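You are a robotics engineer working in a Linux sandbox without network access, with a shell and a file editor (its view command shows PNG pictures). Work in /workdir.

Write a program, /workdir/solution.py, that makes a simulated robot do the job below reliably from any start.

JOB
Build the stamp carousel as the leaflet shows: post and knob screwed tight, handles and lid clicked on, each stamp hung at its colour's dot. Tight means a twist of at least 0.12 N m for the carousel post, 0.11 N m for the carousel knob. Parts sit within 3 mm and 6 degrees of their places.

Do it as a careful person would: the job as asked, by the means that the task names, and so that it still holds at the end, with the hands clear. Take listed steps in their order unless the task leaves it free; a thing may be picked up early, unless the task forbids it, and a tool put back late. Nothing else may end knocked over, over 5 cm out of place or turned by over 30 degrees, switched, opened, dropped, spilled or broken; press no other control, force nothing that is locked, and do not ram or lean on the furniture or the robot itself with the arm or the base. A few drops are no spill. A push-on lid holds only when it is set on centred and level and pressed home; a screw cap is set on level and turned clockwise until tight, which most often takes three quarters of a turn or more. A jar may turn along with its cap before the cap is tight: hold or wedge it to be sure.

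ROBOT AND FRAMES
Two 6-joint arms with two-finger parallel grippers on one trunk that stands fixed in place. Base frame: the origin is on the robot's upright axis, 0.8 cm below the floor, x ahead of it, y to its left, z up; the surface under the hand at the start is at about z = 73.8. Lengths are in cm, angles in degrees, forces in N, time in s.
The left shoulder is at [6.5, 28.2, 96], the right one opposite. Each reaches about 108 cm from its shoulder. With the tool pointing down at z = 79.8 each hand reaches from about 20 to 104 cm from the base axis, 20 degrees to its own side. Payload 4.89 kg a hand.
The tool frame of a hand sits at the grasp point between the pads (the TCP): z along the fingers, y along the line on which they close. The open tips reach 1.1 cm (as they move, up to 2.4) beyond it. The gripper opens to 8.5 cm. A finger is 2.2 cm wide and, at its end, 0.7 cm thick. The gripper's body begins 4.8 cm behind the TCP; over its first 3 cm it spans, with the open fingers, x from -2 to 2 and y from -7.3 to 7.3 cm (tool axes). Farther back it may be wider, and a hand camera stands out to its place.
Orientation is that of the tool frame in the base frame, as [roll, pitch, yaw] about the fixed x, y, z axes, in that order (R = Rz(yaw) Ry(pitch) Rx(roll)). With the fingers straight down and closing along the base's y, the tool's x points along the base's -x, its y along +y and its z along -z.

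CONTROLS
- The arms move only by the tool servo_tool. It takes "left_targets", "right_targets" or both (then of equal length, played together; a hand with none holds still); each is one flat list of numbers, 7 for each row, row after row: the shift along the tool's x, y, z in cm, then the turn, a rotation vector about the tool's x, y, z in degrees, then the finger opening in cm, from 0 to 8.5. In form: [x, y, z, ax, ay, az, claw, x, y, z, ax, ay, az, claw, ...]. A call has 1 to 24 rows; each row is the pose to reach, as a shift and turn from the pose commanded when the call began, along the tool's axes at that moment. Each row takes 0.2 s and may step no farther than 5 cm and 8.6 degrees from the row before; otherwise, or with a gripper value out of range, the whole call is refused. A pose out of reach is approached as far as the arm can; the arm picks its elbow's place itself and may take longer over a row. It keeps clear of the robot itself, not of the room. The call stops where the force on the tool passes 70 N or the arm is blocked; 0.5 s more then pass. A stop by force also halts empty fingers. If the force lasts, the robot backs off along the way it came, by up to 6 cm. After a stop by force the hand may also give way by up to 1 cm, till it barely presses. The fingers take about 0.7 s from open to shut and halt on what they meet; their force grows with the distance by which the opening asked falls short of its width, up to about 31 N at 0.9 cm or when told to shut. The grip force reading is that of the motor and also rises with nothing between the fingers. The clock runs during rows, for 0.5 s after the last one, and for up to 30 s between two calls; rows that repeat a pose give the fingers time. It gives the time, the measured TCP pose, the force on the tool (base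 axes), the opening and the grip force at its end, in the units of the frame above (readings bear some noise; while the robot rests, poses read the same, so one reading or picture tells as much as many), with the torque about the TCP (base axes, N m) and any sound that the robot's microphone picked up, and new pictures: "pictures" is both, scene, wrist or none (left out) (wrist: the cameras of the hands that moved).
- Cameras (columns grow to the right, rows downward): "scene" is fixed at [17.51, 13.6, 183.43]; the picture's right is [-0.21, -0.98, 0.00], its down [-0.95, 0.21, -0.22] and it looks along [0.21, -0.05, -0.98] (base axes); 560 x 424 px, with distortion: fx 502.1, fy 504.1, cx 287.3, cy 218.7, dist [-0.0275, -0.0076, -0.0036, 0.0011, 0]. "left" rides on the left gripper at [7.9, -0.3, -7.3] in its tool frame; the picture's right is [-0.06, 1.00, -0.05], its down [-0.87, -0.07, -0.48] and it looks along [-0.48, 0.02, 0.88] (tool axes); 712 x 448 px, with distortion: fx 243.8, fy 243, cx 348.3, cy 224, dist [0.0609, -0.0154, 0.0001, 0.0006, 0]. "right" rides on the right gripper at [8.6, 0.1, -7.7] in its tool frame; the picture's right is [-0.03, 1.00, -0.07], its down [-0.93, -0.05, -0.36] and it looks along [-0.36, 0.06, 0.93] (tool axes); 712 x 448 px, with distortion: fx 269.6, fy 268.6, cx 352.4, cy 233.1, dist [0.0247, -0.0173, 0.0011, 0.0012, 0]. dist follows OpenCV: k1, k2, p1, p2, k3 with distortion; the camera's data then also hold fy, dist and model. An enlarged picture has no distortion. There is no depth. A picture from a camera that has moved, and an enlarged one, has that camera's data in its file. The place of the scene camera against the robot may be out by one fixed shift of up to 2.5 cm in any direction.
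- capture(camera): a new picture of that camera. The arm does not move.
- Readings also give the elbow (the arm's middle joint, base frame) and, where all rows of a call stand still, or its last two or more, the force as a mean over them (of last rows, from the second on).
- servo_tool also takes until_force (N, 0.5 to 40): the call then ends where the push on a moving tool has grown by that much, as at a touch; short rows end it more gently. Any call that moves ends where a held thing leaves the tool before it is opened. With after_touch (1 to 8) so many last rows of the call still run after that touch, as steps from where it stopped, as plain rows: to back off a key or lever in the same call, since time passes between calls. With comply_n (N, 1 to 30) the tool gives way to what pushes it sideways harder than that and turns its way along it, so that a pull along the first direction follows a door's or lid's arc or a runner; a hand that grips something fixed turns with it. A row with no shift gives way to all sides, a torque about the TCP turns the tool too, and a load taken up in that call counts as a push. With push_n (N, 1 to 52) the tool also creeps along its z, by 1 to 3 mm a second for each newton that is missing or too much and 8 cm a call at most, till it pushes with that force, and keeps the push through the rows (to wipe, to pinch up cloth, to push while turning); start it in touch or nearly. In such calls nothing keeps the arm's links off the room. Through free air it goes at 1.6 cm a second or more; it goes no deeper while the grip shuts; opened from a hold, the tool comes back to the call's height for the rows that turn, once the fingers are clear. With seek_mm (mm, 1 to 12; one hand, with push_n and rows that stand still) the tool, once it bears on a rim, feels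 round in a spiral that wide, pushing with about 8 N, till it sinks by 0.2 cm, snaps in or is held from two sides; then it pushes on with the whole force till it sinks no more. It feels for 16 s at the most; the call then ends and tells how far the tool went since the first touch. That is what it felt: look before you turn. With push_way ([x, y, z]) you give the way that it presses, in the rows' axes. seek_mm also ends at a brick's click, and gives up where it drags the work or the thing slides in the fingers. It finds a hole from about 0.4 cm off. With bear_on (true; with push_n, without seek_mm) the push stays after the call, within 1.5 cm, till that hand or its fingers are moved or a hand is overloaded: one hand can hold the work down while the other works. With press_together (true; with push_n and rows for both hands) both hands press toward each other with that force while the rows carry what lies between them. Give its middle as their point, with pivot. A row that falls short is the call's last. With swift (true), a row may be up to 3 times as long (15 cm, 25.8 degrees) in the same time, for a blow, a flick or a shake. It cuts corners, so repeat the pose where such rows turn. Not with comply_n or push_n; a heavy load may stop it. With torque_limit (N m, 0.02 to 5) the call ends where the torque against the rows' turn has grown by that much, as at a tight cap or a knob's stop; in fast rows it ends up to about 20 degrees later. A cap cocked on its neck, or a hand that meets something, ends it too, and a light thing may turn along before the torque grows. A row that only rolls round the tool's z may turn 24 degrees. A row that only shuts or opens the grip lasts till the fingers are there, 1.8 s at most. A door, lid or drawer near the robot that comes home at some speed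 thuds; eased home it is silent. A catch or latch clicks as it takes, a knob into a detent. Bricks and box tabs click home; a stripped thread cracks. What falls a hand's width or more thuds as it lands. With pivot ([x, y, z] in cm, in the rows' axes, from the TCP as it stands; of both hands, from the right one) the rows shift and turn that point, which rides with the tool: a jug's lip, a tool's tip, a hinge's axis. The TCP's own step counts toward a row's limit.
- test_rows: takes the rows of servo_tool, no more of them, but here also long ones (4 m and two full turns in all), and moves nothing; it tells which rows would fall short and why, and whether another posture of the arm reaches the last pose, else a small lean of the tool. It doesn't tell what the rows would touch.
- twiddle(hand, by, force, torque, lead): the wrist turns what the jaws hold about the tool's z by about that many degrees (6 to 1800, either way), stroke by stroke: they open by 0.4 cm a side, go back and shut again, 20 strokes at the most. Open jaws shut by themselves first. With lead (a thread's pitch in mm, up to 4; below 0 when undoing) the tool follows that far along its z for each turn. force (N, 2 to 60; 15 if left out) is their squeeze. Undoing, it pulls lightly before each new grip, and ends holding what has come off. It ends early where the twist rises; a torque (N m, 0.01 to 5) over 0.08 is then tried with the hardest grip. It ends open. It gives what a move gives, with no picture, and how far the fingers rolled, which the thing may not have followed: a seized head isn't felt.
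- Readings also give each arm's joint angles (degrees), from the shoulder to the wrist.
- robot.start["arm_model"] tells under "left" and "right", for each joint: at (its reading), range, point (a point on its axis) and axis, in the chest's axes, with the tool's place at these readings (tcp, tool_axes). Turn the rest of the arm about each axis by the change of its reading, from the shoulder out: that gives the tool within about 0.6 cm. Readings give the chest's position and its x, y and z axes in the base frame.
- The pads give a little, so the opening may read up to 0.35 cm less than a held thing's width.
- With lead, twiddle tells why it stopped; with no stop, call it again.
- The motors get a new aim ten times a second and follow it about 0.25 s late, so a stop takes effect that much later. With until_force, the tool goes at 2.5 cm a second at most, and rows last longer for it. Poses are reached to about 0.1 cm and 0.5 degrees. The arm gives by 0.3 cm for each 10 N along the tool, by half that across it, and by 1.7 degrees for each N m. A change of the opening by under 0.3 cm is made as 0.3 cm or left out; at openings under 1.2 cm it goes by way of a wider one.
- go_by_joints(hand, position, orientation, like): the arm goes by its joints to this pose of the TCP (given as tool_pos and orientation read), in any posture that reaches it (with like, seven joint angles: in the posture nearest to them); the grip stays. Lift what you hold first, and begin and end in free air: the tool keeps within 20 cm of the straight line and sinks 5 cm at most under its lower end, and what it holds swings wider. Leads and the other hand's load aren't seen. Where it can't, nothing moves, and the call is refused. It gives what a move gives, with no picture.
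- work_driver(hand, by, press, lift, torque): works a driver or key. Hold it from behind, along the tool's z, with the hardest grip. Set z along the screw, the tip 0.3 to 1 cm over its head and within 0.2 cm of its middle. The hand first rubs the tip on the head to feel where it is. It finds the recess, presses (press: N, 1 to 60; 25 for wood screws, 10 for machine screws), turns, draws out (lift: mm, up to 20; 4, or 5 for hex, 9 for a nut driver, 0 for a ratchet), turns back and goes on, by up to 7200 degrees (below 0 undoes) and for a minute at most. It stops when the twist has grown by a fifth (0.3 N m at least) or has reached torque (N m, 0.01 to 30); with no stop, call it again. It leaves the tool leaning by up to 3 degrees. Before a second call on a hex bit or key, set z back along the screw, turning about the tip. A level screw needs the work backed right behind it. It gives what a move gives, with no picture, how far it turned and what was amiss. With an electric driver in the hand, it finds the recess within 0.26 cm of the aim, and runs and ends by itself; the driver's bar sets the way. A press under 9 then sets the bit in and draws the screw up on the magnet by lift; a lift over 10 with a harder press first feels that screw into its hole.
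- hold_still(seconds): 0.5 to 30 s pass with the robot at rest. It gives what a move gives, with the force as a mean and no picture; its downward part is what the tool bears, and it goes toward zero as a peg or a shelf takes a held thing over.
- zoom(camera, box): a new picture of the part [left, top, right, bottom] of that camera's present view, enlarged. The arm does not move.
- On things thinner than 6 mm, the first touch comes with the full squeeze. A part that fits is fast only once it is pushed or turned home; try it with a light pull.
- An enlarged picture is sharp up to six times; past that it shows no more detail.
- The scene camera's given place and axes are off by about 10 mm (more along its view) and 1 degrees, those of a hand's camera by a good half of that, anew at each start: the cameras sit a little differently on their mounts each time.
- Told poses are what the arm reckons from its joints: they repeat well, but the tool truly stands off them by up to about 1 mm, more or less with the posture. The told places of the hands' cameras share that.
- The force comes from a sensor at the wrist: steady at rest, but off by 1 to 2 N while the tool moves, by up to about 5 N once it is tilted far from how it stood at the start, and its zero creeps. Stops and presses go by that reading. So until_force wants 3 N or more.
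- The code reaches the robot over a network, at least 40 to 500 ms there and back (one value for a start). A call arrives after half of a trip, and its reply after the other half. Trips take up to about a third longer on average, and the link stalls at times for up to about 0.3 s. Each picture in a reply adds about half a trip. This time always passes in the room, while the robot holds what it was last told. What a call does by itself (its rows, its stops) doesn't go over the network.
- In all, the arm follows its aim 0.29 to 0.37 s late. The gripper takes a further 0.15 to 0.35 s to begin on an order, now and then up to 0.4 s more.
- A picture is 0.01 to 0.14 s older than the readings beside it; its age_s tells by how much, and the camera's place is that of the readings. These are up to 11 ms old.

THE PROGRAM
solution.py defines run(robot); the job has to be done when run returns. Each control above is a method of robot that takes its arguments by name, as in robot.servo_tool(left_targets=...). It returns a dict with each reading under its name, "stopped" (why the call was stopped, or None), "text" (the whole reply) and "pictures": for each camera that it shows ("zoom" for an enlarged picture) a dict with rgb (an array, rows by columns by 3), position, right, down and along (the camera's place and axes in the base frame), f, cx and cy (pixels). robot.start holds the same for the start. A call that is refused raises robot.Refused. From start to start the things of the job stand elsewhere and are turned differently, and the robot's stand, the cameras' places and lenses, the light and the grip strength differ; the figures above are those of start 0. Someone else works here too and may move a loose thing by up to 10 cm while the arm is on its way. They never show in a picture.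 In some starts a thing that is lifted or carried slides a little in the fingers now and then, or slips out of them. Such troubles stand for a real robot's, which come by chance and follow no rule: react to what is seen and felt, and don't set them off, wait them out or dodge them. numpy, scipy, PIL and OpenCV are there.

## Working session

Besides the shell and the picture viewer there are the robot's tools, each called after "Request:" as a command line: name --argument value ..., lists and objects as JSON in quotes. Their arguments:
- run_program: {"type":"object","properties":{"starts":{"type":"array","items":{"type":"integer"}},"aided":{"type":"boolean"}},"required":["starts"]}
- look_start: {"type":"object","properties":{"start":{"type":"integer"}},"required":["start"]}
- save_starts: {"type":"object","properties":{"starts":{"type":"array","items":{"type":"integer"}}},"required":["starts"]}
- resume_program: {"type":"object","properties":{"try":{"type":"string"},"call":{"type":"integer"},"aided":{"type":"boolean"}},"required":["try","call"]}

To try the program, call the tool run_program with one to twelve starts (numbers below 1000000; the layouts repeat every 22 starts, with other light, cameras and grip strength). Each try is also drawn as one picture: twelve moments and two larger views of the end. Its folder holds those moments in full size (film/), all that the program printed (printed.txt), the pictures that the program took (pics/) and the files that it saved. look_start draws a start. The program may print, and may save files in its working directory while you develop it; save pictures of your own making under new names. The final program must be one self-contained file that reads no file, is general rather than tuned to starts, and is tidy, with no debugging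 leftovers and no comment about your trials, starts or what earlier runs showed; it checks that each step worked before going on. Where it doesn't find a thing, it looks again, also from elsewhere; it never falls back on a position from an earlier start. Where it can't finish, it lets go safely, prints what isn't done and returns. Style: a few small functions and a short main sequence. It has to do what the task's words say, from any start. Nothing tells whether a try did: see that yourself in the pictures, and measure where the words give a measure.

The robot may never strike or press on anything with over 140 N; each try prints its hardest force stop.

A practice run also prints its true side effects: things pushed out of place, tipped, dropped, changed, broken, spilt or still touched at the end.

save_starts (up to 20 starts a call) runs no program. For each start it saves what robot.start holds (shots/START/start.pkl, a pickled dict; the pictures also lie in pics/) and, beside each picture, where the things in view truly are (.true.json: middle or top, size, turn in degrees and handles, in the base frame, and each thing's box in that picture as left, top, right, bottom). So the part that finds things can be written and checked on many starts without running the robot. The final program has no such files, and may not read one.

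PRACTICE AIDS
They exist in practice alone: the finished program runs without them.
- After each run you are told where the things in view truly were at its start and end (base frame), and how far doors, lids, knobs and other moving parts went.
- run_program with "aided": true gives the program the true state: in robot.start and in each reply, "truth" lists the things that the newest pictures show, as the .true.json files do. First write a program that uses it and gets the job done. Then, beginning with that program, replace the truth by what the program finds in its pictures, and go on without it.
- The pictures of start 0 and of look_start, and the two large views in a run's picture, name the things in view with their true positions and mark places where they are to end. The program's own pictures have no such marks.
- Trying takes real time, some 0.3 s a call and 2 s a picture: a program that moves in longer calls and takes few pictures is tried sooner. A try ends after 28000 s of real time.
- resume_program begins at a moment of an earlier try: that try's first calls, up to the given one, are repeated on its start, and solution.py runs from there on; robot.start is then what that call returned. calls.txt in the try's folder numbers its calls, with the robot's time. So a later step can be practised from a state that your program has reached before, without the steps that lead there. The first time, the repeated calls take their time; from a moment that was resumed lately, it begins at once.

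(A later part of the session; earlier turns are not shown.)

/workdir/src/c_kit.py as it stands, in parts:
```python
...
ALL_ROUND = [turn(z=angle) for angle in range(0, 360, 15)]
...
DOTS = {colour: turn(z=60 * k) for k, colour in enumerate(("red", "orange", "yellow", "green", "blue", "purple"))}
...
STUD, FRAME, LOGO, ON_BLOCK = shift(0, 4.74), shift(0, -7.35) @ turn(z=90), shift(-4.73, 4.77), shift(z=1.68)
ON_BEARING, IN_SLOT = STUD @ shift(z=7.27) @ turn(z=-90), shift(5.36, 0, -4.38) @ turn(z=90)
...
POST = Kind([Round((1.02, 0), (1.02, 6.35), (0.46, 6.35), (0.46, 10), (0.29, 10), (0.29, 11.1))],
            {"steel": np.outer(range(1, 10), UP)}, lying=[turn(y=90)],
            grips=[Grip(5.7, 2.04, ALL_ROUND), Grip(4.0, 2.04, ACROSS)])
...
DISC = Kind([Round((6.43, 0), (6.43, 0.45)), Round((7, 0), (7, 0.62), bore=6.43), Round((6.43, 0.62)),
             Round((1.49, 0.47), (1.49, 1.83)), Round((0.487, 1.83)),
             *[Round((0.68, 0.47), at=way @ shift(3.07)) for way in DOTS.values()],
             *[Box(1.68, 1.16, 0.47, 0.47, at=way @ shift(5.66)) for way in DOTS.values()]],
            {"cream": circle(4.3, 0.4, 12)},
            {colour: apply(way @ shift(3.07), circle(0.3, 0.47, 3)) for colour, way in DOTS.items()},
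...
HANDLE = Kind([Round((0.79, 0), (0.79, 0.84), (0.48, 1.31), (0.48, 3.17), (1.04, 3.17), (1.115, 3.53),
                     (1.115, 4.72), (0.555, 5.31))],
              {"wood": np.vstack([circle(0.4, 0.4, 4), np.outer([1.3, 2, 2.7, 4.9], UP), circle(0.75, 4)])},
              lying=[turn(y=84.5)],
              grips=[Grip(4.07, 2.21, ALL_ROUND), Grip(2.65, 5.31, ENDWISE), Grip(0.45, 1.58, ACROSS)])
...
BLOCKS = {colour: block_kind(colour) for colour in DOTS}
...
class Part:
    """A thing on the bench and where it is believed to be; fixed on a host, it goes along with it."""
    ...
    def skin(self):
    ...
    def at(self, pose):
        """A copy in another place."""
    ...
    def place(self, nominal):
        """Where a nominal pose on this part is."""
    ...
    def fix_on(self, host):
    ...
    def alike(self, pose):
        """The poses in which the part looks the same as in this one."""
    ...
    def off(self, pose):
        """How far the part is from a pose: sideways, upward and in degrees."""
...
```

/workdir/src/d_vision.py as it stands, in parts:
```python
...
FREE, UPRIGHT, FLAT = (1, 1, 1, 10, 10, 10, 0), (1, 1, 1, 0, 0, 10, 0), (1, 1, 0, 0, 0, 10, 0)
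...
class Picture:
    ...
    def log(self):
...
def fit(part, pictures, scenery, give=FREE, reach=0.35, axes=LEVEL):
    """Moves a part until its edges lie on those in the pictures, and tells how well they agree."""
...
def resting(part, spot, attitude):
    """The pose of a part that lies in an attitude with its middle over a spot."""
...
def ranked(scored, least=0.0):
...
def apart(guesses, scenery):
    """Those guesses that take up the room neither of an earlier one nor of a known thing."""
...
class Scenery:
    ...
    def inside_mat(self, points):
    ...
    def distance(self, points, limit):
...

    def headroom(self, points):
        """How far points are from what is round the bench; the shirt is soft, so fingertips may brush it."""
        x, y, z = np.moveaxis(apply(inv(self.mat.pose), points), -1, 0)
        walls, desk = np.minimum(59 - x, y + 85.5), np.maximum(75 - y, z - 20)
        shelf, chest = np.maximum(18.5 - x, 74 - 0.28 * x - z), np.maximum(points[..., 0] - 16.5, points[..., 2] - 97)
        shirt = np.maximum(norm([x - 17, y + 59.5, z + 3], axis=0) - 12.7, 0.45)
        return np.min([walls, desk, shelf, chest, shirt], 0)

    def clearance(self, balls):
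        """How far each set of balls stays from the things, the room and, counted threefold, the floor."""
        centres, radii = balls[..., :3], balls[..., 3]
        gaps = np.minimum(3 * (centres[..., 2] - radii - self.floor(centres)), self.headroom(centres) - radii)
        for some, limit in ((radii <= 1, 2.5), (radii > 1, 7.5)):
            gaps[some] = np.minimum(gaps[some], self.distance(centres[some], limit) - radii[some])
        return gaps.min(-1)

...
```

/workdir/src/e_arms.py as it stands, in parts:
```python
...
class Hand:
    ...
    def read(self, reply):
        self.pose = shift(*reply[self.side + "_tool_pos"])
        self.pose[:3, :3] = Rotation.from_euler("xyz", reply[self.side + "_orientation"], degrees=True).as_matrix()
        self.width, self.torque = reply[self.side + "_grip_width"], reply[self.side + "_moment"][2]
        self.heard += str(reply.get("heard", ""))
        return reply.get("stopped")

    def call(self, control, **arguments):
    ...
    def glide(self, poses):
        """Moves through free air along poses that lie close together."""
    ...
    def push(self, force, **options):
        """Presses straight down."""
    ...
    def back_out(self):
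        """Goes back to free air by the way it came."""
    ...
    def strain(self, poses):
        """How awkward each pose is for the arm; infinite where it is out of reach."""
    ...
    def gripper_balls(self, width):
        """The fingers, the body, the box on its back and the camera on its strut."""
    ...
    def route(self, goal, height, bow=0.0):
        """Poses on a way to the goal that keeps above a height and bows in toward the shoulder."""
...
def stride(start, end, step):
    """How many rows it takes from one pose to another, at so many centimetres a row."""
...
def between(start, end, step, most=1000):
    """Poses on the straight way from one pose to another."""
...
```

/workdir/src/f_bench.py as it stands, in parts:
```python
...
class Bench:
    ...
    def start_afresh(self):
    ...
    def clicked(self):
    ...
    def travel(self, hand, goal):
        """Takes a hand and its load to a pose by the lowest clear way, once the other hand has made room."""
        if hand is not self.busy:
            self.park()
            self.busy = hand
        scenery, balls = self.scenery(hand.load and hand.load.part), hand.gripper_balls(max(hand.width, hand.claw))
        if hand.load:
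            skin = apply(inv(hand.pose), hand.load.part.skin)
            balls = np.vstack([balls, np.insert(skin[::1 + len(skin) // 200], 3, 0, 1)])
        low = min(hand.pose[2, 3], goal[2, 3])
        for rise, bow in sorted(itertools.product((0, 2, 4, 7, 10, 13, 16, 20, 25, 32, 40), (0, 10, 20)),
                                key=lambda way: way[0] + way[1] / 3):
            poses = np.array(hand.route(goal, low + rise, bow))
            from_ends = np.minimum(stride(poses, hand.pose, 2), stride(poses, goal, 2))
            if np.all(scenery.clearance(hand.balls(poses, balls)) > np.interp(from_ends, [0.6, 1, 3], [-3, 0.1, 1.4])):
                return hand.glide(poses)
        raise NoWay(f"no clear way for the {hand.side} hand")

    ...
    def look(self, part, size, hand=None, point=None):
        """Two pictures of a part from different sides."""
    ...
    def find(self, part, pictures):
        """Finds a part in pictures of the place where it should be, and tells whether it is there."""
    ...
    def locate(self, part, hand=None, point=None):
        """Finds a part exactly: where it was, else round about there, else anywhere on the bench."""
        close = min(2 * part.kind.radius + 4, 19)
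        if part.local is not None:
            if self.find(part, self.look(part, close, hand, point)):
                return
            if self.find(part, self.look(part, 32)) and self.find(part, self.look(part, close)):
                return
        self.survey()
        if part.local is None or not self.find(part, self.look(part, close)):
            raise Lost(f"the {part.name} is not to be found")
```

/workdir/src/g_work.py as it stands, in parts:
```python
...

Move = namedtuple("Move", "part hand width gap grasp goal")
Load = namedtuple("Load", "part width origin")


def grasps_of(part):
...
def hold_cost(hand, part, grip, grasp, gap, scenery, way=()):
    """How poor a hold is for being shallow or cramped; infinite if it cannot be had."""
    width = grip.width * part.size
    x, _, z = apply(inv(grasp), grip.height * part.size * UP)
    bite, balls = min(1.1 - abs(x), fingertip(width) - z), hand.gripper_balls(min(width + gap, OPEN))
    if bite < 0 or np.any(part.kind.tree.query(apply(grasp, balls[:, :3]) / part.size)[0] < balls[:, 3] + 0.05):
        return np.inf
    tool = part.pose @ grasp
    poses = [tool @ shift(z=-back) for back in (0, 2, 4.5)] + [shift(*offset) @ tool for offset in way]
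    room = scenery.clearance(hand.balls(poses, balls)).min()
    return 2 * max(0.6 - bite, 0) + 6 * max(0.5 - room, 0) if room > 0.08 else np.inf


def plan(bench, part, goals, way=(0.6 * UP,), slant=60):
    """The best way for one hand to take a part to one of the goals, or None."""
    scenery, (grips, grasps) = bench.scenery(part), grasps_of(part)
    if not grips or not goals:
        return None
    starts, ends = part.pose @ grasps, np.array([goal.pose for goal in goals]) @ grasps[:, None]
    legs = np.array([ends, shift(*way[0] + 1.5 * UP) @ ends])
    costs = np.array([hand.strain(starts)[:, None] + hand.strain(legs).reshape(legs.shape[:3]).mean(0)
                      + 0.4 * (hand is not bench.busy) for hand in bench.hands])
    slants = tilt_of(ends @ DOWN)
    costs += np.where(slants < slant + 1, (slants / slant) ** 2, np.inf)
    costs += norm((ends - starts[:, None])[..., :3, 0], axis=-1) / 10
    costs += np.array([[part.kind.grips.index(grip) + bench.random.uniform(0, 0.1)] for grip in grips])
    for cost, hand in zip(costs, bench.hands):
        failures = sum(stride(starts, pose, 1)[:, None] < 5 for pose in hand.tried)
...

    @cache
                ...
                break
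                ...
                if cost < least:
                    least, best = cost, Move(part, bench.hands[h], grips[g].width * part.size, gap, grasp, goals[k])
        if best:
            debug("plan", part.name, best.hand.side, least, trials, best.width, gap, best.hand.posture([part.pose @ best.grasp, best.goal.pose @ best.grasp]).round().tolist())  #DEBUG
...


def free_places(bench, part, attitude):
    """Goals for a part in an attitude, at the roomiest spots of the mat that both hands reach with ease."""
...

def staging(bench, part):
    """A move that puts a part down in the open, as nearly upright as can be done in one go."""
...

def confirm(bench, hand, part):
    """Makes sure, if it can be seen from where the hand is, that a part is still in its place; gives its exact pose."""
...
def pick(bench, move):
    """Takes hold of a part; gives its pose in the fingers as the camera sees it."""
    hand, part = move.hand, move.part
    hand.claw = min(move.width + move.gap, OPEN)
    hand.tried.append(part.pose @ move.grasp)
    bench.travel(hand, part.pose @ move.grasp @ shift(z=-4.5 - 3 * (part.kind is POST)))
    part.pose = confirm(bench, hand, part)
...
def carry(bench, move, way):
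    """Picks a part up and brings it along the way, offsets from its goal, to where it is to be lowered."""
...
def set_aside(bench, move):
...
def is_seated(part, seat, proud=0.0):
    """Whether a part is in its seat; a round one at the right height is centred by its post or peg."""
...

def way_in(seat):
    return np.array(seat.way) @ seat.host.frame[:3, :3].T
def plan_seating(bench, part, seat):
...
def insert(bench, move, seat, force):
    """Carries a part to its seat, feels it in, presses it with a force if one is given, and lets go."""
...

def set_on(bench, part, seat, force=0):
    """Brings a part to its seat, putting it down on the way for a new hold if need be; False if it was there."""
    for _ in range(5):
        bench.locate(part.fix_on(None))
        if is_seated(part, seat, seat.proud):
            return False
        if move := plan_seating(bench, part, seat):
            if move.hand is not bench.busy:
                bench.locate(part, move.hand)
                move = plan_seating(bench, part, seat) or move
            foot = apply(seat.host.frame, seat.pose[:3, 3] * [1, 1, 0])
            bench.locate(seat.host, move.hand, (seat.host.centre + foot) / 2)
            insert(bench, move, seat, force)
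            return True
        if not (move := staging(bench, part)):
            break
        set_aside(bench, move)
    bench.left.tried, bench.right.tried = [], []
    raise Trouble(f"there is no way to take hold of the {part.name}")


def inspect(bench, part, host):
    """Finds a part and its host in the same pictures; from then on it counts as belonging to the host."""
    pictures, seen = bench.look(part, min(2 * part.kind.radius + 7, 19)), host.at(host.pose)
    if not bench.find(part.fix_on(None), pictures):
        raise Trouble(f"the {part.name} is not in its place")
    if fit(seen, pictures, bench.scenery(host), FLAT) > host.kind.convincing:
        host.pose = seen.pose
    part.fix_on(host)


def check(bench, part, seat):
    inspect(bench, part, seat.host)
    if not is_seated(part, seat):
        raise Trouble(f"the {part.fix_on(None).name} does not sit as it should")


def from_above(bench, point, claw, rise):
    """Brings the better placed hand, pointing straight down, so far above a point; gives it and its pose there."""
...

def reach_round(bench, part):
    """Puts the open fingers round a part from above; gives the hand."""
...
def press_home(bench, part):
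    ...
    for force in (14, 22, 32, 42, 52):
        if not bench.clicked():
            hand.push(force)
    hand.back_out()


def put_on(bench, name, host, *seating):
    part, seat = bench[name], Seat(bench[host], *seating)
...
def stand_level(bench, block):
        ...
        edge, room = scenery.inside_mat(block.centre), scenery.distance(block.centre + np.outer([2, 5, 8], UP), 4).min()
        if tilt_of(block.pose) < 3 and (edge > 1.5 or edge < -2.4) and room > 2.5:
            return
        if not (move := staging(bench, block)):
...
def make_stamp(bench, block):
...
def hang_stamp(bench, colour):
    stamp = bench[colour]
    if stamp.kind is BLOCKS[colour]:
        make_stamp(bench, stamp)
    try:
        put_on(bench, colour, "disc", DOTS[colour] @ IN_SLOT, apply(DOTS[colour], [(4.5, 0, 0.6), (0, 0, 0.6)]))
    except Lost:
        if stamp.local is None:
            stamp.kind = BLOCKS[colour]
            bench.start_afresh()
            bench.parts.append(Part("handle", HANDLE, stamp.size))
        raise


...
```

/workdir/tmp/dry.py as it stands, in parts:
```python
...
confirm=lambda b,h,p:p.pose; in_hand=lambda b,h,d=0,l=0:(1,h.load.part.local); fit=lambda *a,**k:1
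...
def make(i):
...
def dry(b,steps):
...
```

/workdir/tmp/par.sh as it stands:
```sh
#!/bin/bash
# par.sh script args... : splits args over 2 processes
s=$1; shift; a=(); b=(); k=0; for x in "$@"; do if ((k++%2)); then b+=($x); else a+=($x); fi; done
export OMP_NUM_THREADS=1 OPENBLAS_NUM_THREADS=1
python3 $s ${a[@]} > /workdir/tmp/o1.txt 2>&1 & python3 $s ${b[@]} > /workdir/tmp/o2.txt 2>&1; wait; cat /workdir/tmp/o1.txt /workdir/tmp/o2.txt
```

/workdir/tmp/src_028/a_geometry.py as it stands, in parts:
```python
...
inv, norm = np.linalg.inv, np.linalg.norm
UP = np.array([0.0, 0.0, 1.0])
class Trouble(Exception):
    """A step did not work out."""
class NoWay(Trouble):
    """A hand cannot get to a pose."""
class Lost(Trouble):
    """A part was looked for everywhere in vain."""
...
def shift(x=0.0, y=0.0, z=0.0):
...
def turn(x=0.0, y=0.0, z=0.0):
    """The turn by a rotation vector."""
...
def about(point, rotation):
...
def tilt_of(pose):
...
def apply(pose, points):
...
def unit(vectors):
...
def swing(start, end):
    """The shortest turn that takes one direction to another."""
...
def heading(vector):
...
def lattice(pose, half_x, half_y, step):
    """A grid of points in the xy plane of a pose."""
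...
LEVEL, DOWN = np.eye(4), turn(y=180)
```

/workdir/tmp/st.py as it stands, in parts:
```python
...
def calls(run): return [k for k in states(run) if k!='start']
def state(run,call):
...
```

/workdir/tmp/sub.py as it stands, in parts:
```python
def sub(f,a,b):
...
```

```bash
cd /workdir && PYTHONPATH=tmp python3 - <<'E'
from sub import *
g='src/g_work.py'
sub(g,'"part hand width gap grasp goal")','"cost part hand width gap grasp goal")')
sub(g,'''    legs = np.array([ends, shift(*way[0] + 1.5 * UP) @ ends])
    costs = np.array([hand.strain(starts)[:, None] + hand.strain(legs).reshape(legs.shape[:3]).mean(0)
                      + 0.4 * (hand is not bench.busy) for hand in bench.hands])
''','''    stations = [starts[:, None], shift(z=1) @ starts[:, None] @ HOVER, ends, shift(*way[0] + 1.5 * UP) @ ends]
    costs = np.array([sum(hand.strain(poses).reshape(poses.shape[:2]) for poses in [*stations, ends @ HOVER]) * 0.4
                      + 0.4 * (hand is not bench.busy) for hand in bench.hands])
''')
sub(g,'''                    least, best = cost, Move(part, bench.hands[h], grips[g].width * part.size, gap, grasp, goals[k])
''','''                    best = Move(least := cost, part, bench.hands[h], grips[g].width * part.size, gap, grasp, goals[k])
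''')
sub(g,'''Load = namedtuple("Load", "part width origin")
''','''Load = namedtuple("Load", "part width origin")
HOVER = shift(z=-4.5)
''')
sub(g,'''move.grasp @ shift(z=-4.5 - 3 * (part.kind is POST)))''','''move.grasp @ HOVER @ shift(z=-3 * (part.kind is POST)))''')
between(g,'def staging(','def confirm(','''def staging(bench, part, easy=5.0):
    """A move that puts a part down in the open, as nearly upright as is easy in one go, or None."""
    moves = []
    for rest in sorted(part.kind.rests, key=tilt_of):
        if tilt_of(rest) < tilt_of(part.pose) + 30 and not any(move and move.cost < easy for move in moves):
            attitudes = part.alike(rest)[::1 if part.kind.period else 3] if tilt_of(rest) > 1 else [rest]
            moves.append(plan(bench, part, [goal for way in attitudes for goal in free_places(bench, part, way)]))
    return min(filter(None, moves), key=first, default=None)


''')
between(g,'def set_on(','def check(','''def set_on(bench, part, seat, force=0):
    """Brings a part to its seat, putting it down on the way for a better hold if need be; False if it was there."""
    for easy in (5, 7, 10, 20, 20):
        bench.locate(part.fix_on(None))
        if is_near(part, seat) and not is_seated(part, seat, seat.proud):
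            inspect(bench, part, seat.host)
        if is_seated(part.fix_on(None), seat, seat.proud):
            return False
        move = plan_seating(bench, part, seat)
        detour = staging(bench, part, easy) if not (move and move.cost < easy or is_near(part, seat)) else None
        if detour and not (move and move.cost < detour.cost + 2):
            set_aside(bench, detour)
        elif move:
            if move.hand is not bench.busy:
                bench.locate(part, move.hand)
                move = plan_seating(bench, part, seat) or move
            insert(bench, move, seat, force)
            return True
        else:
            break
    bench.left.tried, bench.right.tried = [], []
    raise Trouble(f"there is no way to take hold of the {part.name}")


def inspect(bench, part, host):
    """Finds a part and its host in the same pictures; from then on it counts as belonging to the host."""
    pictures, seen = bench.look(part, min(2 * part.kind.radius + 7, 19)), host.at(host.pose)
    if not bench.find(part.fix_on(None), pictures):
        raise Trouble(f"the {part.name} is not in its place")
    if fit(seen, pictures, bench.scenery(host), UPRIGHT if host.kind is DISC else FLAT) > 0.28:
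        host.pose = seen.pose
    part.fix_on(host)


''')
sub(g,'''    hand, part = move.hand, move.part
    carry(bench, move, way_in(seat))
''','''    hand, part, foot = move.hand, move.part, apply(seat.host.frame, seat.pose[:3, 3] * [1, 1, 0])
    bench.locate(seat.host, hand, (seat.host.centre + foot) / 2)
    carry(bench, move, way_in(seat))
''')
sub(g,'''def way_in(seat):''','''def is_near(part, seat):
    """Whether a part is at least half in its seat."""
    return norm(part.off(seat.host.place(seat.pose))[:2]) < 1.2 and tilt_of(part.pose) < 15


def way_in(seat):''')
between(g,'def from_above(','def reach_round(','''def downward(point):
    """The tool poses that point straight down at a point."""
    return shift(*point) @ ALL_ROUND @ DOWN


def from_above(bench, point, claw, rise):
    """Brings the better placed hand, pointing straight down, so far above a point; gives it and its pose there."""
    scenery, options = bench.scenery(), []
    for hand, pose in itertools.product(bench.hands, downward(point)):
        balls = hand.gripper_balls(claw)
        room = scenery.clearance(hand.balls([pose], balls[balls[:, 3] >= 1]))[0]
        options.append((3 * room - hand.strain(pose)[0] - 2 * (hand is not bench.busy), (hand, pose)))
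    for hand, pose in ranked(options, -np.inf):
        with suppress(NoWay):
            hand.claw = claw
            bench.travel(hand, shift(z=rise) @ pose)
            return hand, pose
    raise NoWay("no hand gets there from above")


''')
sub(g,'''        if not bench.clicked():
            hand.push(force)
    hand.back_out()
''','''        if not bench.clicked():
            hand.push(force)
    if hand.fell_short:
        raise Trouble(f"the {hand.side} arm cannot press there")
    hand.back_out()
''')
sub(g,'''        if tilt_of(block.pose) < 3 and (edge > 1.5 or edge < -2.4) and room > 2.5:
''','''        strain = min(hand.strain(downward(block.centre + 8 * UP)).min() for hand in bench.hands)
        if tilt_of(block.pose) < 3 and (edge > 1.5 or edge < -2.4) and room > 2.5 and strain < 0.6:
''')
sub(g,'''    stamp = bench[colour]
    if stamp.kind is BLOCKS[colour]:
        make_stamp(bench, stamp)
    try:
        put_on(bench, colour, "disc", DOTS[colour] @ IN_SLOT, apply(DOTS[colour], [(4.5, 0, 0.6), (0, 0, 0.6)]))
    except Lost:
        if stamp.local is None:
            stamp.kind = BLOCKS[colour]
            bench.start_afresh()
            bench.parts.append(Part("handle", HANDLE, stamp.size))
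        raise
''','''    """Makes a stamp and hangs it up; one that is not to be found is taken to have come apart."""
    stamp, slot = bench[colour], DOTS[colour] @ IN_SLOT
    if stamp.kind is BLOCKS[colour]:
        make_stamp(bench, stamp)
    try:
        put_on(bench, colour, "disc", slot, apply(DOTS[colour], [(4.5, 0, 0.6), (0, 0, 0.6)]))
    except Lost:
        if stamp.local is None:
            stamp.kind = BLOCKS[colour]
            bench.start_afresh()
            bench.parts.append(Part("handle", HANDLE, stamp.size, bench["disc"].place(slot @ ON_BLOCK)))
        raise
''')
f='src/f_bench.py'
sub(f,'''            raise Lost(f"the {part.name} is not to be found")''','''            part.pose = part.pose if part.host or part is self.base else None
            raise Lost(f"the {part.name} is not to be found")''')
between(f,'        low = min(hand.pose[2, 3], goal[2, 3])','        raise NoWay(f"no clear way','''        ways = sorted(itertools.product((0, 2, 4, 7, 10, 13, 16, 20, 25, 32, 40), (0, 10, 20)),
                      key=lambda way: way[0] + way[1] / 3)
        for margin, (rise, bow) in itertools.product((1.4, 0.1), ways):
            poses = np.array(hand.route(goal, min(hand.pose[2, 3], goal[2, 3]) + rise, bow))
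            from_ends = np.minimum(stride(poses, hand.pose, 2), stride(poses, goal, 2))
            needed = np.interp(from_ends, [0.6, 1, 3], [-3, 0.05, margin])
            if np.all(scenery.clearance(hand.balls(poses, balls)) > needed):
                return hand.glide(poses)
''')
e='src/e_arms.py'
sub(e,'''        self.heard += str(reply.get("heard", ""))
''','''        self.heard += str(reply.get("heard", ""))
        self.fell_short = "out of reach" in reply.get("text", "")
''')
E
./build.sh; cat tmp/dry.py
```

```text
1714 solution.py
"""dry run of the planner on tmp/world{i}.pkl with perfect vision and no physics"""
exec(open('/workdir/tmp/st.py').read())
LOG=[]
def debug(*a):
    if a[0]=='plan': LOG.append(a)
    if VERBOSE[0]>1: print(*map(_fmt,a))
ROWS=[0]
def _servo(self,poses,**o):
    P=np.array([self.pose,*poses]); assert len(poses)<=24; m=inv(P[:-1])@P[1:]
    assert norm(m[:,:3,3],axis=1).max()<4.9 and norm(turn_of(m),axis=1).max()<8.4,(norm(m[:,:3,3],axis=1).max(),norm(turn_of(m),axis=1).max())
    ROWS[0]+=len(poses); self.pose=poses[-1]; self.width=max(self.claw,self.holding); return 'x' if 'torque_limit' in o else None
def _feel(self,goal,force=4.0):
    self.trail.append(self.pose); self.servo([*between(self.pose,shift(z={5:0,4:.7,3:.4}[force])@goal,.15,22)]); return force<5
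def _push(self,force,**o):
    if force>20: self.heard+='snap'
Hand.servo,Hand.feel,Hand.push,Hand.holding=_servo,_feel,_push,0
Hand.call=lambda *a,**k:'rose'; Hand.photo=lambda *a:None; Bench.find=lambda *a:True
confirm=lambda b,h,p:p.pose; in_hand=lambda b,h,d=0,l=0:(1,h.load.part.local); fit=lambda *a,**k:1
_pick,_let=pick,let_go; OUT=[]
def pick(b,m):
    m.hand.holding=m.width; a=LOG[-1]; P=np.array(a[-1])
    OUT.append(f"{m.part.name[:3]}{'' if m.goal.host else '*'}{m.hand.side[0].upper()}{a[3]:.0f}"+('' if m.gap>1 else 'g')+('/' if m.goal.host and tilt_of(m.goal.pose@m.grasp@DOWN)>20 else '')); return _pick(b,m)
def let_go(h,*a): _let(h,*a); h.holding=0
def make(i):
    s,mat,parts=pickle.load(open(f'/workdir/tmp/world{i}.pkl','rb'))
    b=Bench(types.SimpleNamespace(start=pickle.load(open(f'/workdir/shots/{i}/start.pkl','rb')))); b.mat.size,b.mat.local=s,mat; K=dict(KIT,base=BASE)
    for name,pose,box in parts:
        if name=='leaflet': b.parts.append(Part(name,STAND,box,pose)); continue
        p=Part(name,K[name],s,pose); b.parts.append(p)
        if tilt_of(pose)<7 or tilt_of(pose)>120: p.pose=about(p.centre,swing(p.pose[:3,2],UP))@p.pose
        elif not p.kind.period: p.pose=p.pose@turn(z=heading(p.pose[2]))
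    b.base=b['base']; sc=b.scenery()
    for p in b.parts[2:]: p.pose=shift(z=-np.quantile(p.skin[:,2]-(mat[2,3]-.55*(sc.inside_mat(p.skin)<0)),.003))@p.pose
    for h in b.hands: h.pose=h.parking
    return b
def dry(b,steps):
    for name in steps:
        try:
            b.start_afresh(); STEPS[name](b)
        except Trouble as t: OUT.append(f'FAIL {name}: {t}'); break
if __name__=='__main__':
    for i in map(int,sys.argv[1:]):
        t=time.time(); OUT.clear(); ROWS[0]=0; dry(make(i),list(STEPS)[1:]); print(i,*OUT,'%ds rows %d'%(time.time()-t,ROWS[0]),flush=True)
```

```bash
cd /workdir && python3 - <<'E'
s=open('tmp/dry.py').read()
s=s.replace("def make(i):\n","""def make(i):
    run=sorted(glob.glob(f'/workdir/runs/02[78]_start{i}'))[-1].split('/')[-1]
    c=int(next(l for l in open(f'/workdir/runs/{run}/log.txt') if 'DONE finding' in l).split()[0])
    b=state(run,min(k for k in calls(run) if k>c)); sc=b.scenery(); mat=b.mat.pose
    for p in b.parts[2:]:
        if p.local is None: OUT.append('MISSING '+p.name); continue
        if tilt_of(p.pose)<7 or tilt_of(p.pose)>120: p.pose=about(p.centre,swing(p.pose[:3,2],UP))@p.pose
        elif not p.kind.period: p.pose=p.pose@turn(z=heading(p.pose[2]))
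        p.pose=shift(z=-np.quantile(p.skin[:,2]-(mat[2,3]-.55*(sc.inside_mat(p.skin)<0)),.003))@p.pose
    for h in b.hands: h.pose=h.parking
    return b
def make0(i):
""")
open('tmp/dry.py','w').write(s)
E
time tmp/par.sh tmp/dry.py 44 23 2 47 48 49 6 51 8 53 10 11 56 13 36 15 16 17 18 19 20
```

```text
44 col*L1 posL0 beaL1 disL1 colL1 knoL0 hanR3/ greL2 red*R1 hanR3/ redR2 blu*R1 hanR3/ bluR2 ora*L1 han*L3 hanL3/ oraL2 hanR2/ purR2 hanR3/ yelR2 padL2 lid*L4 lidL2 16s rows 6049
2 posL0 beaL1 disL1 colL2 knoL0 gre*R0 hanR0 greL2 hanL0 redL2 hanR3/ bluL2 han*R0 han*R0 han*L1 han*L0 han*R1 FAIL orange stamp: there is no way to take hold of the handle 12s rows 3845
48 posL0 beaL1 disL1 colL1 knoL0 gre*R1 hanR0 greR2 red*R0 hanR4/ redR2 hanR4/ bluR2 hanR4/ oraR2 hanR3/ purR2 yel*R0 hanR5/ yelR2 padL3 lidL2 14s rows 5715
6 col*L1 posL0 beaL1 disL0 colL1 knoL0 gre*L2 hanR4/ greL2 hanR3/ redL2 blu*R1 hanR3/ bluR3 hanR5/ oraR2 hanR3/ purL2 hanR3/ yelR2 padL3 lidL3 15s rows 5995
8 posL0 beaL1 disL0 colL2 knoL0 gre*R1 hanR4/ greR2 hanR3/ redR2 han*R2 han*R0 han*R0 han*L1 hanL3/ bluR2 ora*R1 han*R2 hanR3/ oraR2 hanR5/ purL2 han*R4 hanR0 yelR2 padL3 lidL2 22s rows 6429
10 posL0 beaL1 disL0 colL1 knoL0 gre*R0 hanR0 greL2 red*R2 red*R1 red*R1 red*L2 FAIL red stamp: the red block cannot be stood level 5s rows 2556
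56 posL0 beaL1 disL0 colL1 knoL0 gre*L0 hanR0 greL2 hanR4/ redR2 hanR4/ bluR2 han*R2 han*R0 hanR3/ oraR3 pur*R0 han*R0 hanR2/ purR2 yel*R0 han*R2 hanR3/ yelL2 padL2 lidL2 18s rows 6010
36 col*L1 posL0 beaL2 disL0 colL1 knoL0 gre*R0 hanR0 greR2 han*L3 han*L0 han*L6 hanL2 redR2 hanR4/ bluL2 ora*L1 hanR3/ oraL2 pur*R2 hanR3/ purR2 yel*R1 hanR5/ yelR2 padL3 lidL5/ 18s rows 6498
16 posL0 beaL1 disL1 colL1 knoL0 hanR0 greR3 hanR0 redR2 hanL5/ bluL2 ora*L1 hanL4/ oraL2 pur*L0 han*R1 hanR3/ purL2 han*L1 hanL3/ yelL1 padL3 lidL3 17s rows 6038
18 posL0 beaL1 disL0 colL2 knoL0 hanR0 greL2 hanR3/ redR3 hanR3/ bluL2 hanR3/ oraL3 han*R0 han*R7 hanR0 purR2 han*R3 hanR3/ yelL2 padL3 lidL1 14s rows 5909
20 posL0 beaL1 disL0 colL1 knoL0 hanR0 greL2 hanL3/ redL2 hanR3/ bluL2 ora*R0 hanR3/ oraR2 pur*R2 han*R1 hanR3/ purR2 yel*L1 han*L1 hanL3/ yelL2 padL3 lidL2 15s rows 5977
23 posL0 beaL1 disL0 colL1 knoL0 hanR3/ greL2 red*R4 han*R1 hanR2/ redR2 han*R0 hanR3/ bluR2 han*R1 hanR3/ oraL2 pur*L0 han*R3 hanR3/ purL2 han*R0 hanR3/ yelR3 padL3 lidL1 24s rows 6287
47 posL0 beaL1 disL1 colL2 knoL0 hanR4/ greL2 hanR5/ redR3 hanR4/ bluL2 han*L2 hanL4/ oraL2 pur*L0 han*R1 hanR5/ purL1 yel*L0 han*R4 hanR3/ yelL2 padL3 lidL2 18s rows 6045
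49 posL0 beaL1 disL0 colL1 knoL0 hanR0 greL2 hanR4/ redR2 hanR3/ bluR2 hanR3/ oraR2 pur*R0 hanR2/ purR2 hanR3/ yelR2 padL2 lidL1 13s rows 5533
51 posL0 beaL1 disL0 colL1 knoL0 hanR5/ greL2 hanR5/ redR2 hanR5/ bluL2 hanR3/ oraL3 hanL3/ purL2 yel*R0 hanR3/ yelL2 padL2 lidL1 14s rows 5635
53 col*L2 posL0 beaL1 disL0 colL1 knoL0 gre*R0 hanR0 greL2 hanR0 redR2 blu*R0 hanR3/ bluR2 hanR3/ oraR2 han*R0 hanR3/ purR2 han*R0 hanR2/ yelL2 padL3 lidL2 17s rows 5681
11 kno*L0 posL0 beaL1 disL1 colL1 knoL0 hanR3/ greR2 hanR4/ redR2 hanR3/ bluR3 ora*R1 hanR4/ oraR2 hanR4/ purL2 yel*R2 han*R0 hanR3/ yelR2 padL2 lidL4 16s rows 5932
13 posL0 beaL1 disL0 colL1 knoL0 hanR5/ greR2 hanR5/ redR2 hanL3/ bluL2 ora*R0 hanR5/ oraR2 pur*R1 hanR5/ purR2 yel*L0 han*R1 hanR2/ yelL1 padL2 lidL3 16s rows 5883
15 posL0 beaL1 disL0 colL1 knoL0 hanR0 greL2 red*L0 hanR0 redL2 hanR3/ bluR2 ora*R0 hanR3/ oraL2 hanR2/ purR2 hanR3/ yelL2 padL2 lidL2 14s rows 5750
17 posL0 beaL1 disL0 colL1 knoL0 hanL3/ greL2 hanR5/ redR2 hanR3/ bluR2 hanR3/ oraR2 hanR4/ purR2 hanR3/ yelL2 padL2 lidL2 11s rows 5438
19 col*L1 posL0 beaL1 disL0 colL1 knoL0 hanR0 greR2 hanR5/ redR2 hanR4/ bluR2 hanL5/ oraL2 hanR2/ purR2 hanR2/ yelR2 padL2 lidL3 11s rows 5422
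real	2m54.150s
user	5m30.185s
sys	0m2.035s
```

```bash
cd /workdir && PYTHONPATH=tmp python3 - <<'E'
from sub import *
g='src/g_work.py'
sub(g,'easy=5.0','easy=np.inf')
sub(g,'for easy in (5, 7, 10, 20, 20):','for easy in (6, *[np.inf] * 4):')
between('src/d_vision.py','    def headroom(','    def clearance(','''    def from_shirt(self, points):
        return norm(apply(inv(self.mat.pose), points) - [17, -59.5, -3], axis=-1) - 12.7

    def headroom(self, points):
        """How far points are from what is round the bench; the shirt is soft, so fingertips may brush it."""
        x, y, z = np.moveaxis(apply(inv(self.mat.pose), points), -1, 0)
        walls, desk = np.minimum(59 - x, y + 85.5), np.maximum(75 - y, z - 20)
        shelf, chest = np.maximum(18.5 - x, 74 - 0.28 * x - z), np.maximum(points[..., 0] - 16.5, points[..., 2] - 97)
        return np.min([walls, desk, shelf, chest, np.maximum(self.from_shirt(points), 0.9)], 0)

''')
sub(g,'''    return 2 * max(0.6 - bite, 0) + 6 * max(0.5 - room, 0) if room > 0.08 else np.inf
''','''    brush = 0.7 - scenery.from_shirt(apply(tool, balls[:, :3])).min()
    return np.maximum([0.6 - bite, 0.5 - room, brush], 0) @ [2, 6, 2] if room > 0.08 else np.inf
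''')
E
sed -i 's/+(.. if m.gap>1 else .g.)/+("" if m.gap>1 else "g")+("e" if m.part.name=="handle" and m.width>5 else "")/' tmp/dry.py; time tmp/par.sh tmp/dry.py 44 23 2 47 48 49 6 51 8 53 10 11 56 13 36 15 16 17 18 19 20 | sed 's/pos.*kno..//'
```

```text
44 col*L1  hanR3/ greL2 red*R1 hanR3/ redR2 blu*R1 hanR3/ bluR2 ora*L1 han*L3e hanL3/ oraL2 hanR2/ purR2 hanR3/ yelR2 padL2 lid*L4 lidL2 13s rows 6049
2  gre*R0 hanR0 greL2 hanL0 redL2 hanR3/ bluL2 han*R0 han*R0 han*L1 han*L0 han*R1 FAIL orange stamp: there is no way to take hold of the handle 10s rows 3845
48  gre*R1 hanR0 greR2 red*R0 hanR4/ redR2 hanR4/ bluR2 hanR4/ oraR2 hanR3/ purR2 yel*R0 hanR5/ yelR2 padL3 lidL2 12s rows 5715
6 col*L1  gre*L2 hanR4/ greL2 hanR3/ redL2 blu*R1 hanR3/ bluR3 hanR5/ oraR2 hanR3/ purL2 hanR3/ yelR2 padL3 lidL3 13s rows 5995
8  gre*R1 hanR4/ greR2 hanR3/ redR2 han*R2e han*R0 han*R0 han*L1 hanL3/ bluR2 ora*R1 han*R2 hanR3/ oraR2 hanR5/ purL2 han*R4 hanR0 yelR2 padL3 lidL2 19s rows 6384
10  gre*R0 hanR0 greL2 red*R6 hanR0 redR2 han*R0 hanL5/ bluL2 han*R0 hanR3/ oraR3 pur*R0 han*R0 hanR3/ purR2 han*R4e hanR3/ yelL5/ padL2 lidL2 20s rows 6036
56  gre*L0 hanR0 greL2 hanR4/ redR2 hanR4/ bluR2 han*R2 han*R0 hanR3/ oraR3 pur*R0 han*R0 hanR2/ purR2 yel*R0 han*R2 hanR3/ yelL2 padL2 lidL2 19s rows 6010
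36 col*L1  gre*R0 hanR0 greR2 han*L3 han*L0 han*L6 hanL2 redR2 hanR4/ bluL2 ora*L1 hanR3/ oraL2 pur*R2 hanR3/ purR2 yel*R1 hanR5/ yelR2 padL3 lidL5/ 19s rows 6498
16  hanR0 greR3 hanR0 redR2 hanL5/ bluL2 ora*L1 hanL4/ oraL2 pur*L0 han*R1 hanR3/ purL2 han*L1 hanL3/ yelL2 padL3 lidL3 19s rows 6050
18  hanR0 greL2 hanR3/ redR3 hanR3/ bluL2 hanR3/ oraL3 han*R0 han*R7 hanR0 purR2 han*R3e hanR3/ yelL2 padL3 lidL1 17s rows 5909
20  hanR0 greL2 hanL3/ redL2 hanR3/ bluL2 ora*R0 hanR3/ oraR2 pur*R2 han*R1 hanR3/ purR2 yel*L1 han*L1 hanL3/ yelL2 padL3 lidL1 16s rows 5939
23  hanR3/ greL2 red*R4 han*R1 hanR2/ redR2 han*R0 hanR3/ bluR2 han*R1 hanR3/ oraL2 pur*L0 han*R3 hanR3/ purL2 han*R0 hanR3/ yelR3 padL3 lidL1 19s rows 6287
47  hanR4/ greL2 hanR5/ redR3 hanR4/ bluL2 han*L3 hanL4/ oraL3 pur*L0 han*R1 hanR5/ purL1 yel*L0 han*R4e hanR3/ yelL2 padL3 lidL2 14s rows 6087
49  hanR0 greL2 hanR4/ redR2 hanR3/ bluR2 hanR3/ oraR2 pur*R0 hanR2/ purR2 hanR3/ yelR2 padL2 lidL1 11s rows 5533
51  hanR5/ greL2 hanR5/ redR2 hanR5/ bluL2 hanR3/ oraL3 hanL3/ purL2 yel*R0 hanR3/ yelL2 padL2 lidL1 12s rows 5650
53 col*L2  gre*R0 hanR0 greL2 hanR0 redR2 blu*R0 hanR3/ bluR2 hanR3/ oraR2 han*R0 hanR3/ purR2 han*R0 hanR2/ yelL2 padL3 lidL2 15s rows 5673
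11 kno*L0  hanR3/ greR2 hanR4/ redR2 hanR3/ bluR3 ora*R1 hanR4/ oraR2 hanR5/ purL2 yel*R2 han*R0 hanR3/ yelR2 padL2 lidL4 16s rows 5896
13  hanR5/ greR2 hanR5/ redR2 hanL3/ bluL2 ora*R0 hanR6/ oraR2 pur*R1 hanR5/ purR2 yel*L0 han*R1 hanR2/ yelL1 padL2 lidL3 17s rows 5849
15  hanR0 greL2 red*L0 hanR0 redL2 hanR3/ bluR2 ora*R0 hanR3/ oraL2 hanR2/ purR2 hanR3/ yelL2 padL2 lidL2 15s rows 5750
17  hanL3/ greL2 hanR5/ redR2 hanR3/ bluR2 hanR3/ oraL2 hanR4/ purR2 hanR3/ yelL2 padL2 lidL2 14s rows 5382
19 col*L1  hanR0 greR2 hanR5/ redR2 hanR4/ bluR2 hanL5/ oraL2 hanR2/ purR2 hanR2/ yelR2 padL2 lidL3 14s rows 5377
real	3m3.919s
user	5m34.187s
sys	0m1.870s
```

```bash
cd /workdir && PYTHONPATH=tmp python3 - <<'E'
from sub import *
g='src/g_work.py'
between(g,'def free_places(','def staging(','''def free_places(bench, part, attitude):
    """Goals for a part in an attitude at roomy spots of the mat; lying, its top points to where the hands work best."""
    scenery, spots, handy = bench.scenery(part), lattice(bench.mat.pose, 14, 38, 2).reshape(-1, 3), np.array([53, 0])
    room = np.minimum(scenery.distance(spots, 12), scenery.inside_mat(spots) + 3) - part.kind.radius
    room = np.minimum(room, norm(spots - bench.base.place(STUD)[:3, 3], axis=1) - 11)
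    merit = np.minimum(room, 6) - 100 * (room < 3.5) - norm(spots[:, :2] - handy, axis=1) / 6
    goals = []
    while len(goals) < (48 if tilt_of(attitude) < 1 else 16) and merit.max() > -50:
        spot = spots[merit.argmax()]
        goals += [part.at(resting(part, spot, turned)) for turned in ALL_ROUND[::2] @ attitude
                  if abs(turned[2, 2]) > 0.99 or unit(turned[:2, 2]) @ unit(handy - spot[:2]) > 0.5]
        merit[norm(spots - spot, axis=1) < 7] = -100
    return goals


''')
E
time tmp/par.sh tmp/dry.py 44 23 2 47 48 49 6 51 8 53 10 11 56 13 36 15 16 17 18 19 20 | sed 's/pos.*kno..//'
```

```text
44 col*L1  hanR3/ greL2 red*R1 hanR3/ redR2 blu*R1 hanR3/ bluR2 ora*L1 han*L3e han*L0 han*R1 hanR3/ oraL2 hanR2/ purR2 hanR3/ yelR2 padL2 lid*L3 lidL2 16s rows 6455
2  gre*R0 hanR0 greL2 hanL0 redL2 hanR3/ bluL2 han*R1 hanR3/ oraL3 han*R4e hanR3/ purL2 han*R4e hanR3/ yelL2 padL3 lidL1 15s rows 6124
48  gre*R1 hanR0 greR2 red*R0 hanR4/ redR2 hanR4/ bluR2 hanR4/ oraR2 hanR3/ purR2 yel*R0 hanR5/ yelR2 padL3 lidL2 13s rows 5715
6 col*L1  gre*L2 hanR4/ greL2 hanR3/ redL2 blu*R1 hanR3/ bluR3 hanR5/ oraR2 hanR3/ purL2 hanR3/ yelR2 padL3 lidL3 14s rows 5995
8  gre*R1 hanR4/ greR2 hanR3/ redR2 han*R2e han*R0 han*R0 han*L1 han*L0 FAIL blue stamp: there is no way to take hold of the handle 9s rows 3146
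10  gre*R0 hanR0 greL2 red*R6 hanR0 redR2 han*R0 hanR3/ bluL2 han*R1 hanR3/ oraR3 pur*R0 han*R0 hanR3/ purR2 han*R4e hanR3/ yelL5/ padL2 lidL2 15s rows 6073
56  gre*L0 hanR0 greL2 hanR4/ redR2 hanR4/ bluR2 han*R2e hanR3/ oraR3 pur*R0 han*R1 hanR3/ purR2 yel*R0 han*R2 hanR3/ yelL2 padL2 lidL2 14s rows 5876
36 col*L1  gre*R0 hanR0 greR2 han*L3 hanL4/ redR2 hanR4/ bluL2 ora*L1 hanR3/ oraL2 pur*R2 hanR3/ purR2 yel*R1 hanR5/ yelR2 padL3 lidL5/ 15s rows 6266
16  hanR0 greR3 hanR0 redR2 hanL5/ bluL2 ora*L1 hanL4/ oraL2 pur*L0 han*R1 hanR2/ purL2 han*R1 hanR3/ yelL1 padL3 lidL3 15s rows 6100
18  hanR0 greL2 hanR3/ redR3 hanR3/ bluL2 hanR3/ oraL3 han*R0 hanR3/ purR2 han*R3e hanL3/ yelL2 padL3 lidL2 13s rows 5858
20  hanR0 greL2 hanL3/ redL2 hanR3/ bluL2 ora*R0 hanR3/ oraR2 pur*R2 han*R1 hanR3/ purL2 yel*L1 han*L1 hanL3/ yelL2 padL3 lidL2 14s rows 5920
23  hanR3/ greL2 red*R4 han*R1 hanR2/ redR2 han*R0 hanR3/ bluR2 han*R1 hanR3/ oraL2 pur*L0 han*R3 hanR3/ purL2 han*R1 hanR3/ yelR3 padL3 lidL1 19s rows 6316
47  hanR4/ greL2 hanR5/ redR3 hanR4/ bluL2 han*L3 hanL3/ oraL3 pur*L0 han*R2 hanR3/ purL1 yel*L0 han*R4e hanR3/ yelL2 padL3 lidL2 15s rows 6104
49  hanR0 greL2 hanR4/ redR2 hanR3/ bluR2 hanR3/ oraR2 pur*R0 hanR2/ purR2 hanR3/ yelR2 padL2 lidL1 12s rows 5528
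51  hanR5/ greL2 hanR5/ redR2 hanR5/ bluL2 hanR3/ oraL3 hanL3/ purL2 yel*R0 hanR3/ yelL2 padL2 lidL1 13s rows 5650
53 col*L2  gre*R0 hanR0 greL2 hanR0 redR2 blu*R0 hanR3/ bluR2 hanR3/ oraR2 han*R0 hanR3/ purR2 han*R0 hanR3/ yelL2 padL3 lidL2 14s rows 5688
11 kno*L0  hanR3/ greR2 hanR4/ redR2 hanR3/ bluR3 ora*R1 hanR4/ oraR2 hanR5/ purL2 yel*R2 han*R0 hanR3/ yelR2 padL2 lidL4 13s rows 5896
13  hanR5/ greR2 hanR5/ redR2 hanL3/ bluL2 ora*R0 hanR6/ oraR2 pur*R1 hanR5/ purR2 yel*L0 han*R1 hanR2/ yelL1 padL2 lidL3 14s rows 5849
15  hanR0 greL2 red*L0 hanR0 redL2 hanR3/ bluR2 ora*R0 hanR3/ oraL2 hanR2/ purR2 hanR3/ yelL2 padL2 lidL2 13s rows 5750
17  hanL3/ greL2 hanR5/ redR2 hanR3/ bluR2 hanR3/ oraL2 hanR4/ purR2 hanR3/ yelL2 padL2 lidL2 11s rows 5382
19 col*L1  hanR0 greR2 hanR5/ redR2 hanR4/ bluR2 hanL5/ oraL2 hanR2/ purR2 hanR2/ yelR2 padL2 lidL3 11s rows 5474
real	2m40.028s
user	4m55.811s
sys	0m4.451s
```

```bash
cd /workdir && PYTHONPATH=tmp python3 - <<'E'
from sub import *
g='src/g_work.py'
between(g,'def free_places(','def confirm(','''def free_places(bench, part, attitude):
    """Goals for a part in an attitude, at the roomiest spots of the mat that both hands reach with ease."""
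    scenery, spots = bench.scenery(part), lattice(bench.mat.pose, 14, 38, 2).reshape(-1, 3)
    room = np.minimum(scenery.distance(spots, 12), scenery.inside_mat(spots) + 3) - part.kind.radius
    room = np.minimum(room, norm(spots - bench.base.place(STUD)[:3, 3], axis=1) - 11)
    merit = np.minimum(room, 6) - 100 * (room < 3.5) - norm(spots[:, :2] - [55, 0], axis=1) / 6
    goals = []
    while len(goals) < 48 and merit.max() > -50:
        spot = spots[merit.argmax()]
        goals += [part.at(resting(part, spot, yaw @ attitude)) for yaw in ALL_ROUND[::2]]
        merit[norm(spots - spot, axis=1) < 7] = -100
    return goals


def stagings(bench, part):
    """Moves that put a part down in the open, the most upright first; their cost counts in standing it up later."""
    upright = free_places(bench, part, LEVEL)
    if move := plan(bench, part, upright):
        yield move
    for rest in [rest for rest in part.kind.rests[1:] if tilt_of(rest) < tilt_of(part.pose) + 30]:
        attitudes = part.alike(rest)[::1 if part.kind.period else 3]
        goals = [goal for attitude in attitudes for goal in free_places(bench, part, attitude)]
        while move := plan(bench, part, goals):
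            sequel = plan(bench, move.goal, upright)
            yield move._replace(cost=max(move.cost, sequel.cost if sequel else 50) + 1)
            goals = [goal for goal in goals if np.dot(goal.off(move.goal.pose), [10, 0, 1]) > 40]


def staging(bench, part):
    """The first such move that is easy, or else the best of a dozen, or None."""
    moves = []
    for move in itertools.islice(stagings(bench, part), 12):
        moves.append(move)
        if move.cost < EASY:
            break
    return min(moves, key=first, default=None)


''')
sub(g,'HOVER = shift(z=-4.5)','HOVER, EASY = shift(z=-4.5), 6.0')
sub(g,'for easy in (6, *[np.inf] * 4):','for _ in range(5):')
sub(g,'''        detour = staging(bench, part, easy) if not (move and move.cost < easy or is_near(part, seat)) else None
        if detour and not (move and move.cost < detour.cost + 2):
''','''        detour = None if move and move.cost < bearable or is_near(part, seat) else staging(bench, part)
        if detour and (not move or detour.cost < move.cost - 1):
''')
sub(g,'''    for _ in range(5):
        bench.locate(part.fix_on(None))''','''    for bearable in (EASY, 9, 15, 30, 60):
        bench.locate(part.fix_on(None))''')
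s=open('tmp/dry.py').read().replace('{a[3]:.0f}','{m.cost:.0f}'); open('tmp/dry.py','w').write(s)
E
time tmp/par.sh tmp/dry.py 44 23 2 47 48 49 6 51 8 53 10 11 56 13 36 15 16 17 18 19 20 | sed 's/pos.*kno..//'
```

```text
44 col*L1  hanR3/ greL2 red*R1 hanR3/ redR2 blu*R1 hanR3/ bluR2 ora*L1 han*L4e hanL3/ oraL2 hanR2 purR2 hanR3/ yelR2 padL2 lid*L3 lidL2 14s rows 6021
2  gre*R0 hanR0 greL2 hanL0 redL2 hanR3/ bluL2 han*R4 hanR3/ oraL3 han*R5e hanR3/ purL2 han*R5e hanR3/ yelL2 padL3 lidL2 17s rows 6015
48  gre*R1 hanR0 greR2 red*R0 hanR4/ redR2 hanR4/ bluR2 hanR4/ oraR2 hanR3/ purR2 yel*R0 hanR5/ yelR2 padL3 lidL2 12s rows 5715
6 col*L1  gre*L2 hanR4/ greL2 hanR3/ redL2 blu*R1 hanR3/ bluR3 hanR5/ oraR2 hanR3/ purL2 hanR3/ yelR2 padL3 lidL3 13s rows 5995
8  gre*R1 hanR4/ greR2 hanR3/ redR2 han*R4e hanR3/ bluR2 ora*R1 han*R3 hanR3/ oraR2 hanR5/ purL2 han*R4 hanR0 yelR2 padL3 lidL2 18s rows 5936
10  gre*R0 hanR0 greL2 red*R5 red*R4 hanR0 redR2 han*R4 hanR3/ bluL2 han*R4 hanR3/ oraR3 pur*R0 han*R4 hanR3/ purR2 han*R5e hanR3/ yelL5/ padL2 lidL2 20s rows 6133
56  gre*L0 hanR0 greL2 hanR4/ redR2 hanR4/ bluR2 han*R4 hanR3/ oraR3 pur*R0 han*R3 hanR2/ purR2 yel*R0 han*R4 hanR3/ yelL2 padL2 lidL2 19s rows 5879
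36 col*L1  gre*R0 hanR0 greR2 han*L5 hanL4/ redR2 hanR4/ bluL2 ora*L1 hanR3/ oraL2 pur*R2 hanR3/ purR2 yel*R1 hanR4/ yelR2 padL3 lidL4/ 18s rows 6208
16  hanR0 greR3 hanR0 redR2 hanL5/ bluL2 ora*L1 hanL4/ oraL2 pur*L0 han*R4 hanR3/ purL2 han*L4 hanL3/ yelL1 padL3 lidL3 18s rows 6027
18  hanR0 greL2 hanR3/ redR3 hanR3/ bluL2 hanR3/ oraL3 han*R5 han*L4 hanL0 purR2 han*R4e hanR3/ yelL2 padL3 lidL2 18s rows 5937
20  hanR0 greL2 hanL3/ redL2 hanR3/ bluL2 ora*R0 hanR3/ oraR2 pur*R2 han*R3 hanR3/ purR2 yel*L1 han*L3 hanL3/ yelL2 padL3 lidL2 18s rows 5962
23  hanR3/ greL2 red*R4 han*R3 hanR2/ redR2 han*R4 hanR3/ bluR2 han*R3 hanR3/ oraL2 pur*L0 han*R4 hanR3/ purL2 han*R4 hanR3/ yelR3 padL3 lidL1 20s rows 6302
47  hanR4/ greL2 hanR5/ redR3 hanR4/ bluL2 han*L5 hanL4/ oraL3 pur*L0 han*R4 hanR3/ purL1 yel*L0 han*R5e hanR3/ yelL2 padL3 lidL2 16s rows 5996
49  hanR0 greL2 hanR4/ redR2 hanR3/ bluR2 hanR3/ oraR2 pur*R0 hanR2/ purR2 hanR3/ yelR2 padL2 lidL1 11s rows 5533
51  hanR5/ greL2 hanR5/ redR2 hanR5/ bluL2 hanR3/ oraL3 hanL3/ purL2 yel*R0 hanR3/ yelL2 padL2 lidL1 12s rows 5650
53 col*L2  gre*R0 hanR0 greL2 hanR0 redR2 blu*R0 hanR3/ bluR2 hanR3/ oraR2 han*R3 hanR3/ purR2 han*R3 hanR2/ yelL2 padL3 lidL2 15s rows 5715
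11 kno*L0  hanR3/ greR2 hanR4/ redR2 hanR3/ bluR3 ora*R1 hanR4/ oraR2 hanR5/ purL2 yel*R2 han*R4 hanR3/ yelR2 padL2 lidL4 14s rows 5915
13  hanR5/ greR2 hanR5/ redR2 hanL3/ bluL2 ora*R0 hanR6/ oraR2 pur*R1 hanR5/ purR2 yel*L0 han*R3 hanR3/ yelL1 padL2 lidL3 15s rows 5861
15  hanR0 greL2 red*L0 hanR0 redL2 hanR3/ bluR2 ora*R0 hanR3/ oraL2 hanR2/ purR2 hanR3/ yelL2 padL2 lidL2 14s rows 5750
17  hanL3/ greL2 hanR5/ redR2 hanR3/ bluR2 hanR3/ oraL2 hanR4/ purR2 hanR3/ yelL2 padL2 lidL2 13s rows 5382
19 col*L1  hanR0 greR2 hanR5/ redR2 hanR4/ bluR2 hanL5/ oraL2 hanR2/ purR2 hanR2/ yelR2 padL2 lidL3 13s rows 5377
real	3m11.289s
user	5m37.319s
sys	0m2.236s
```

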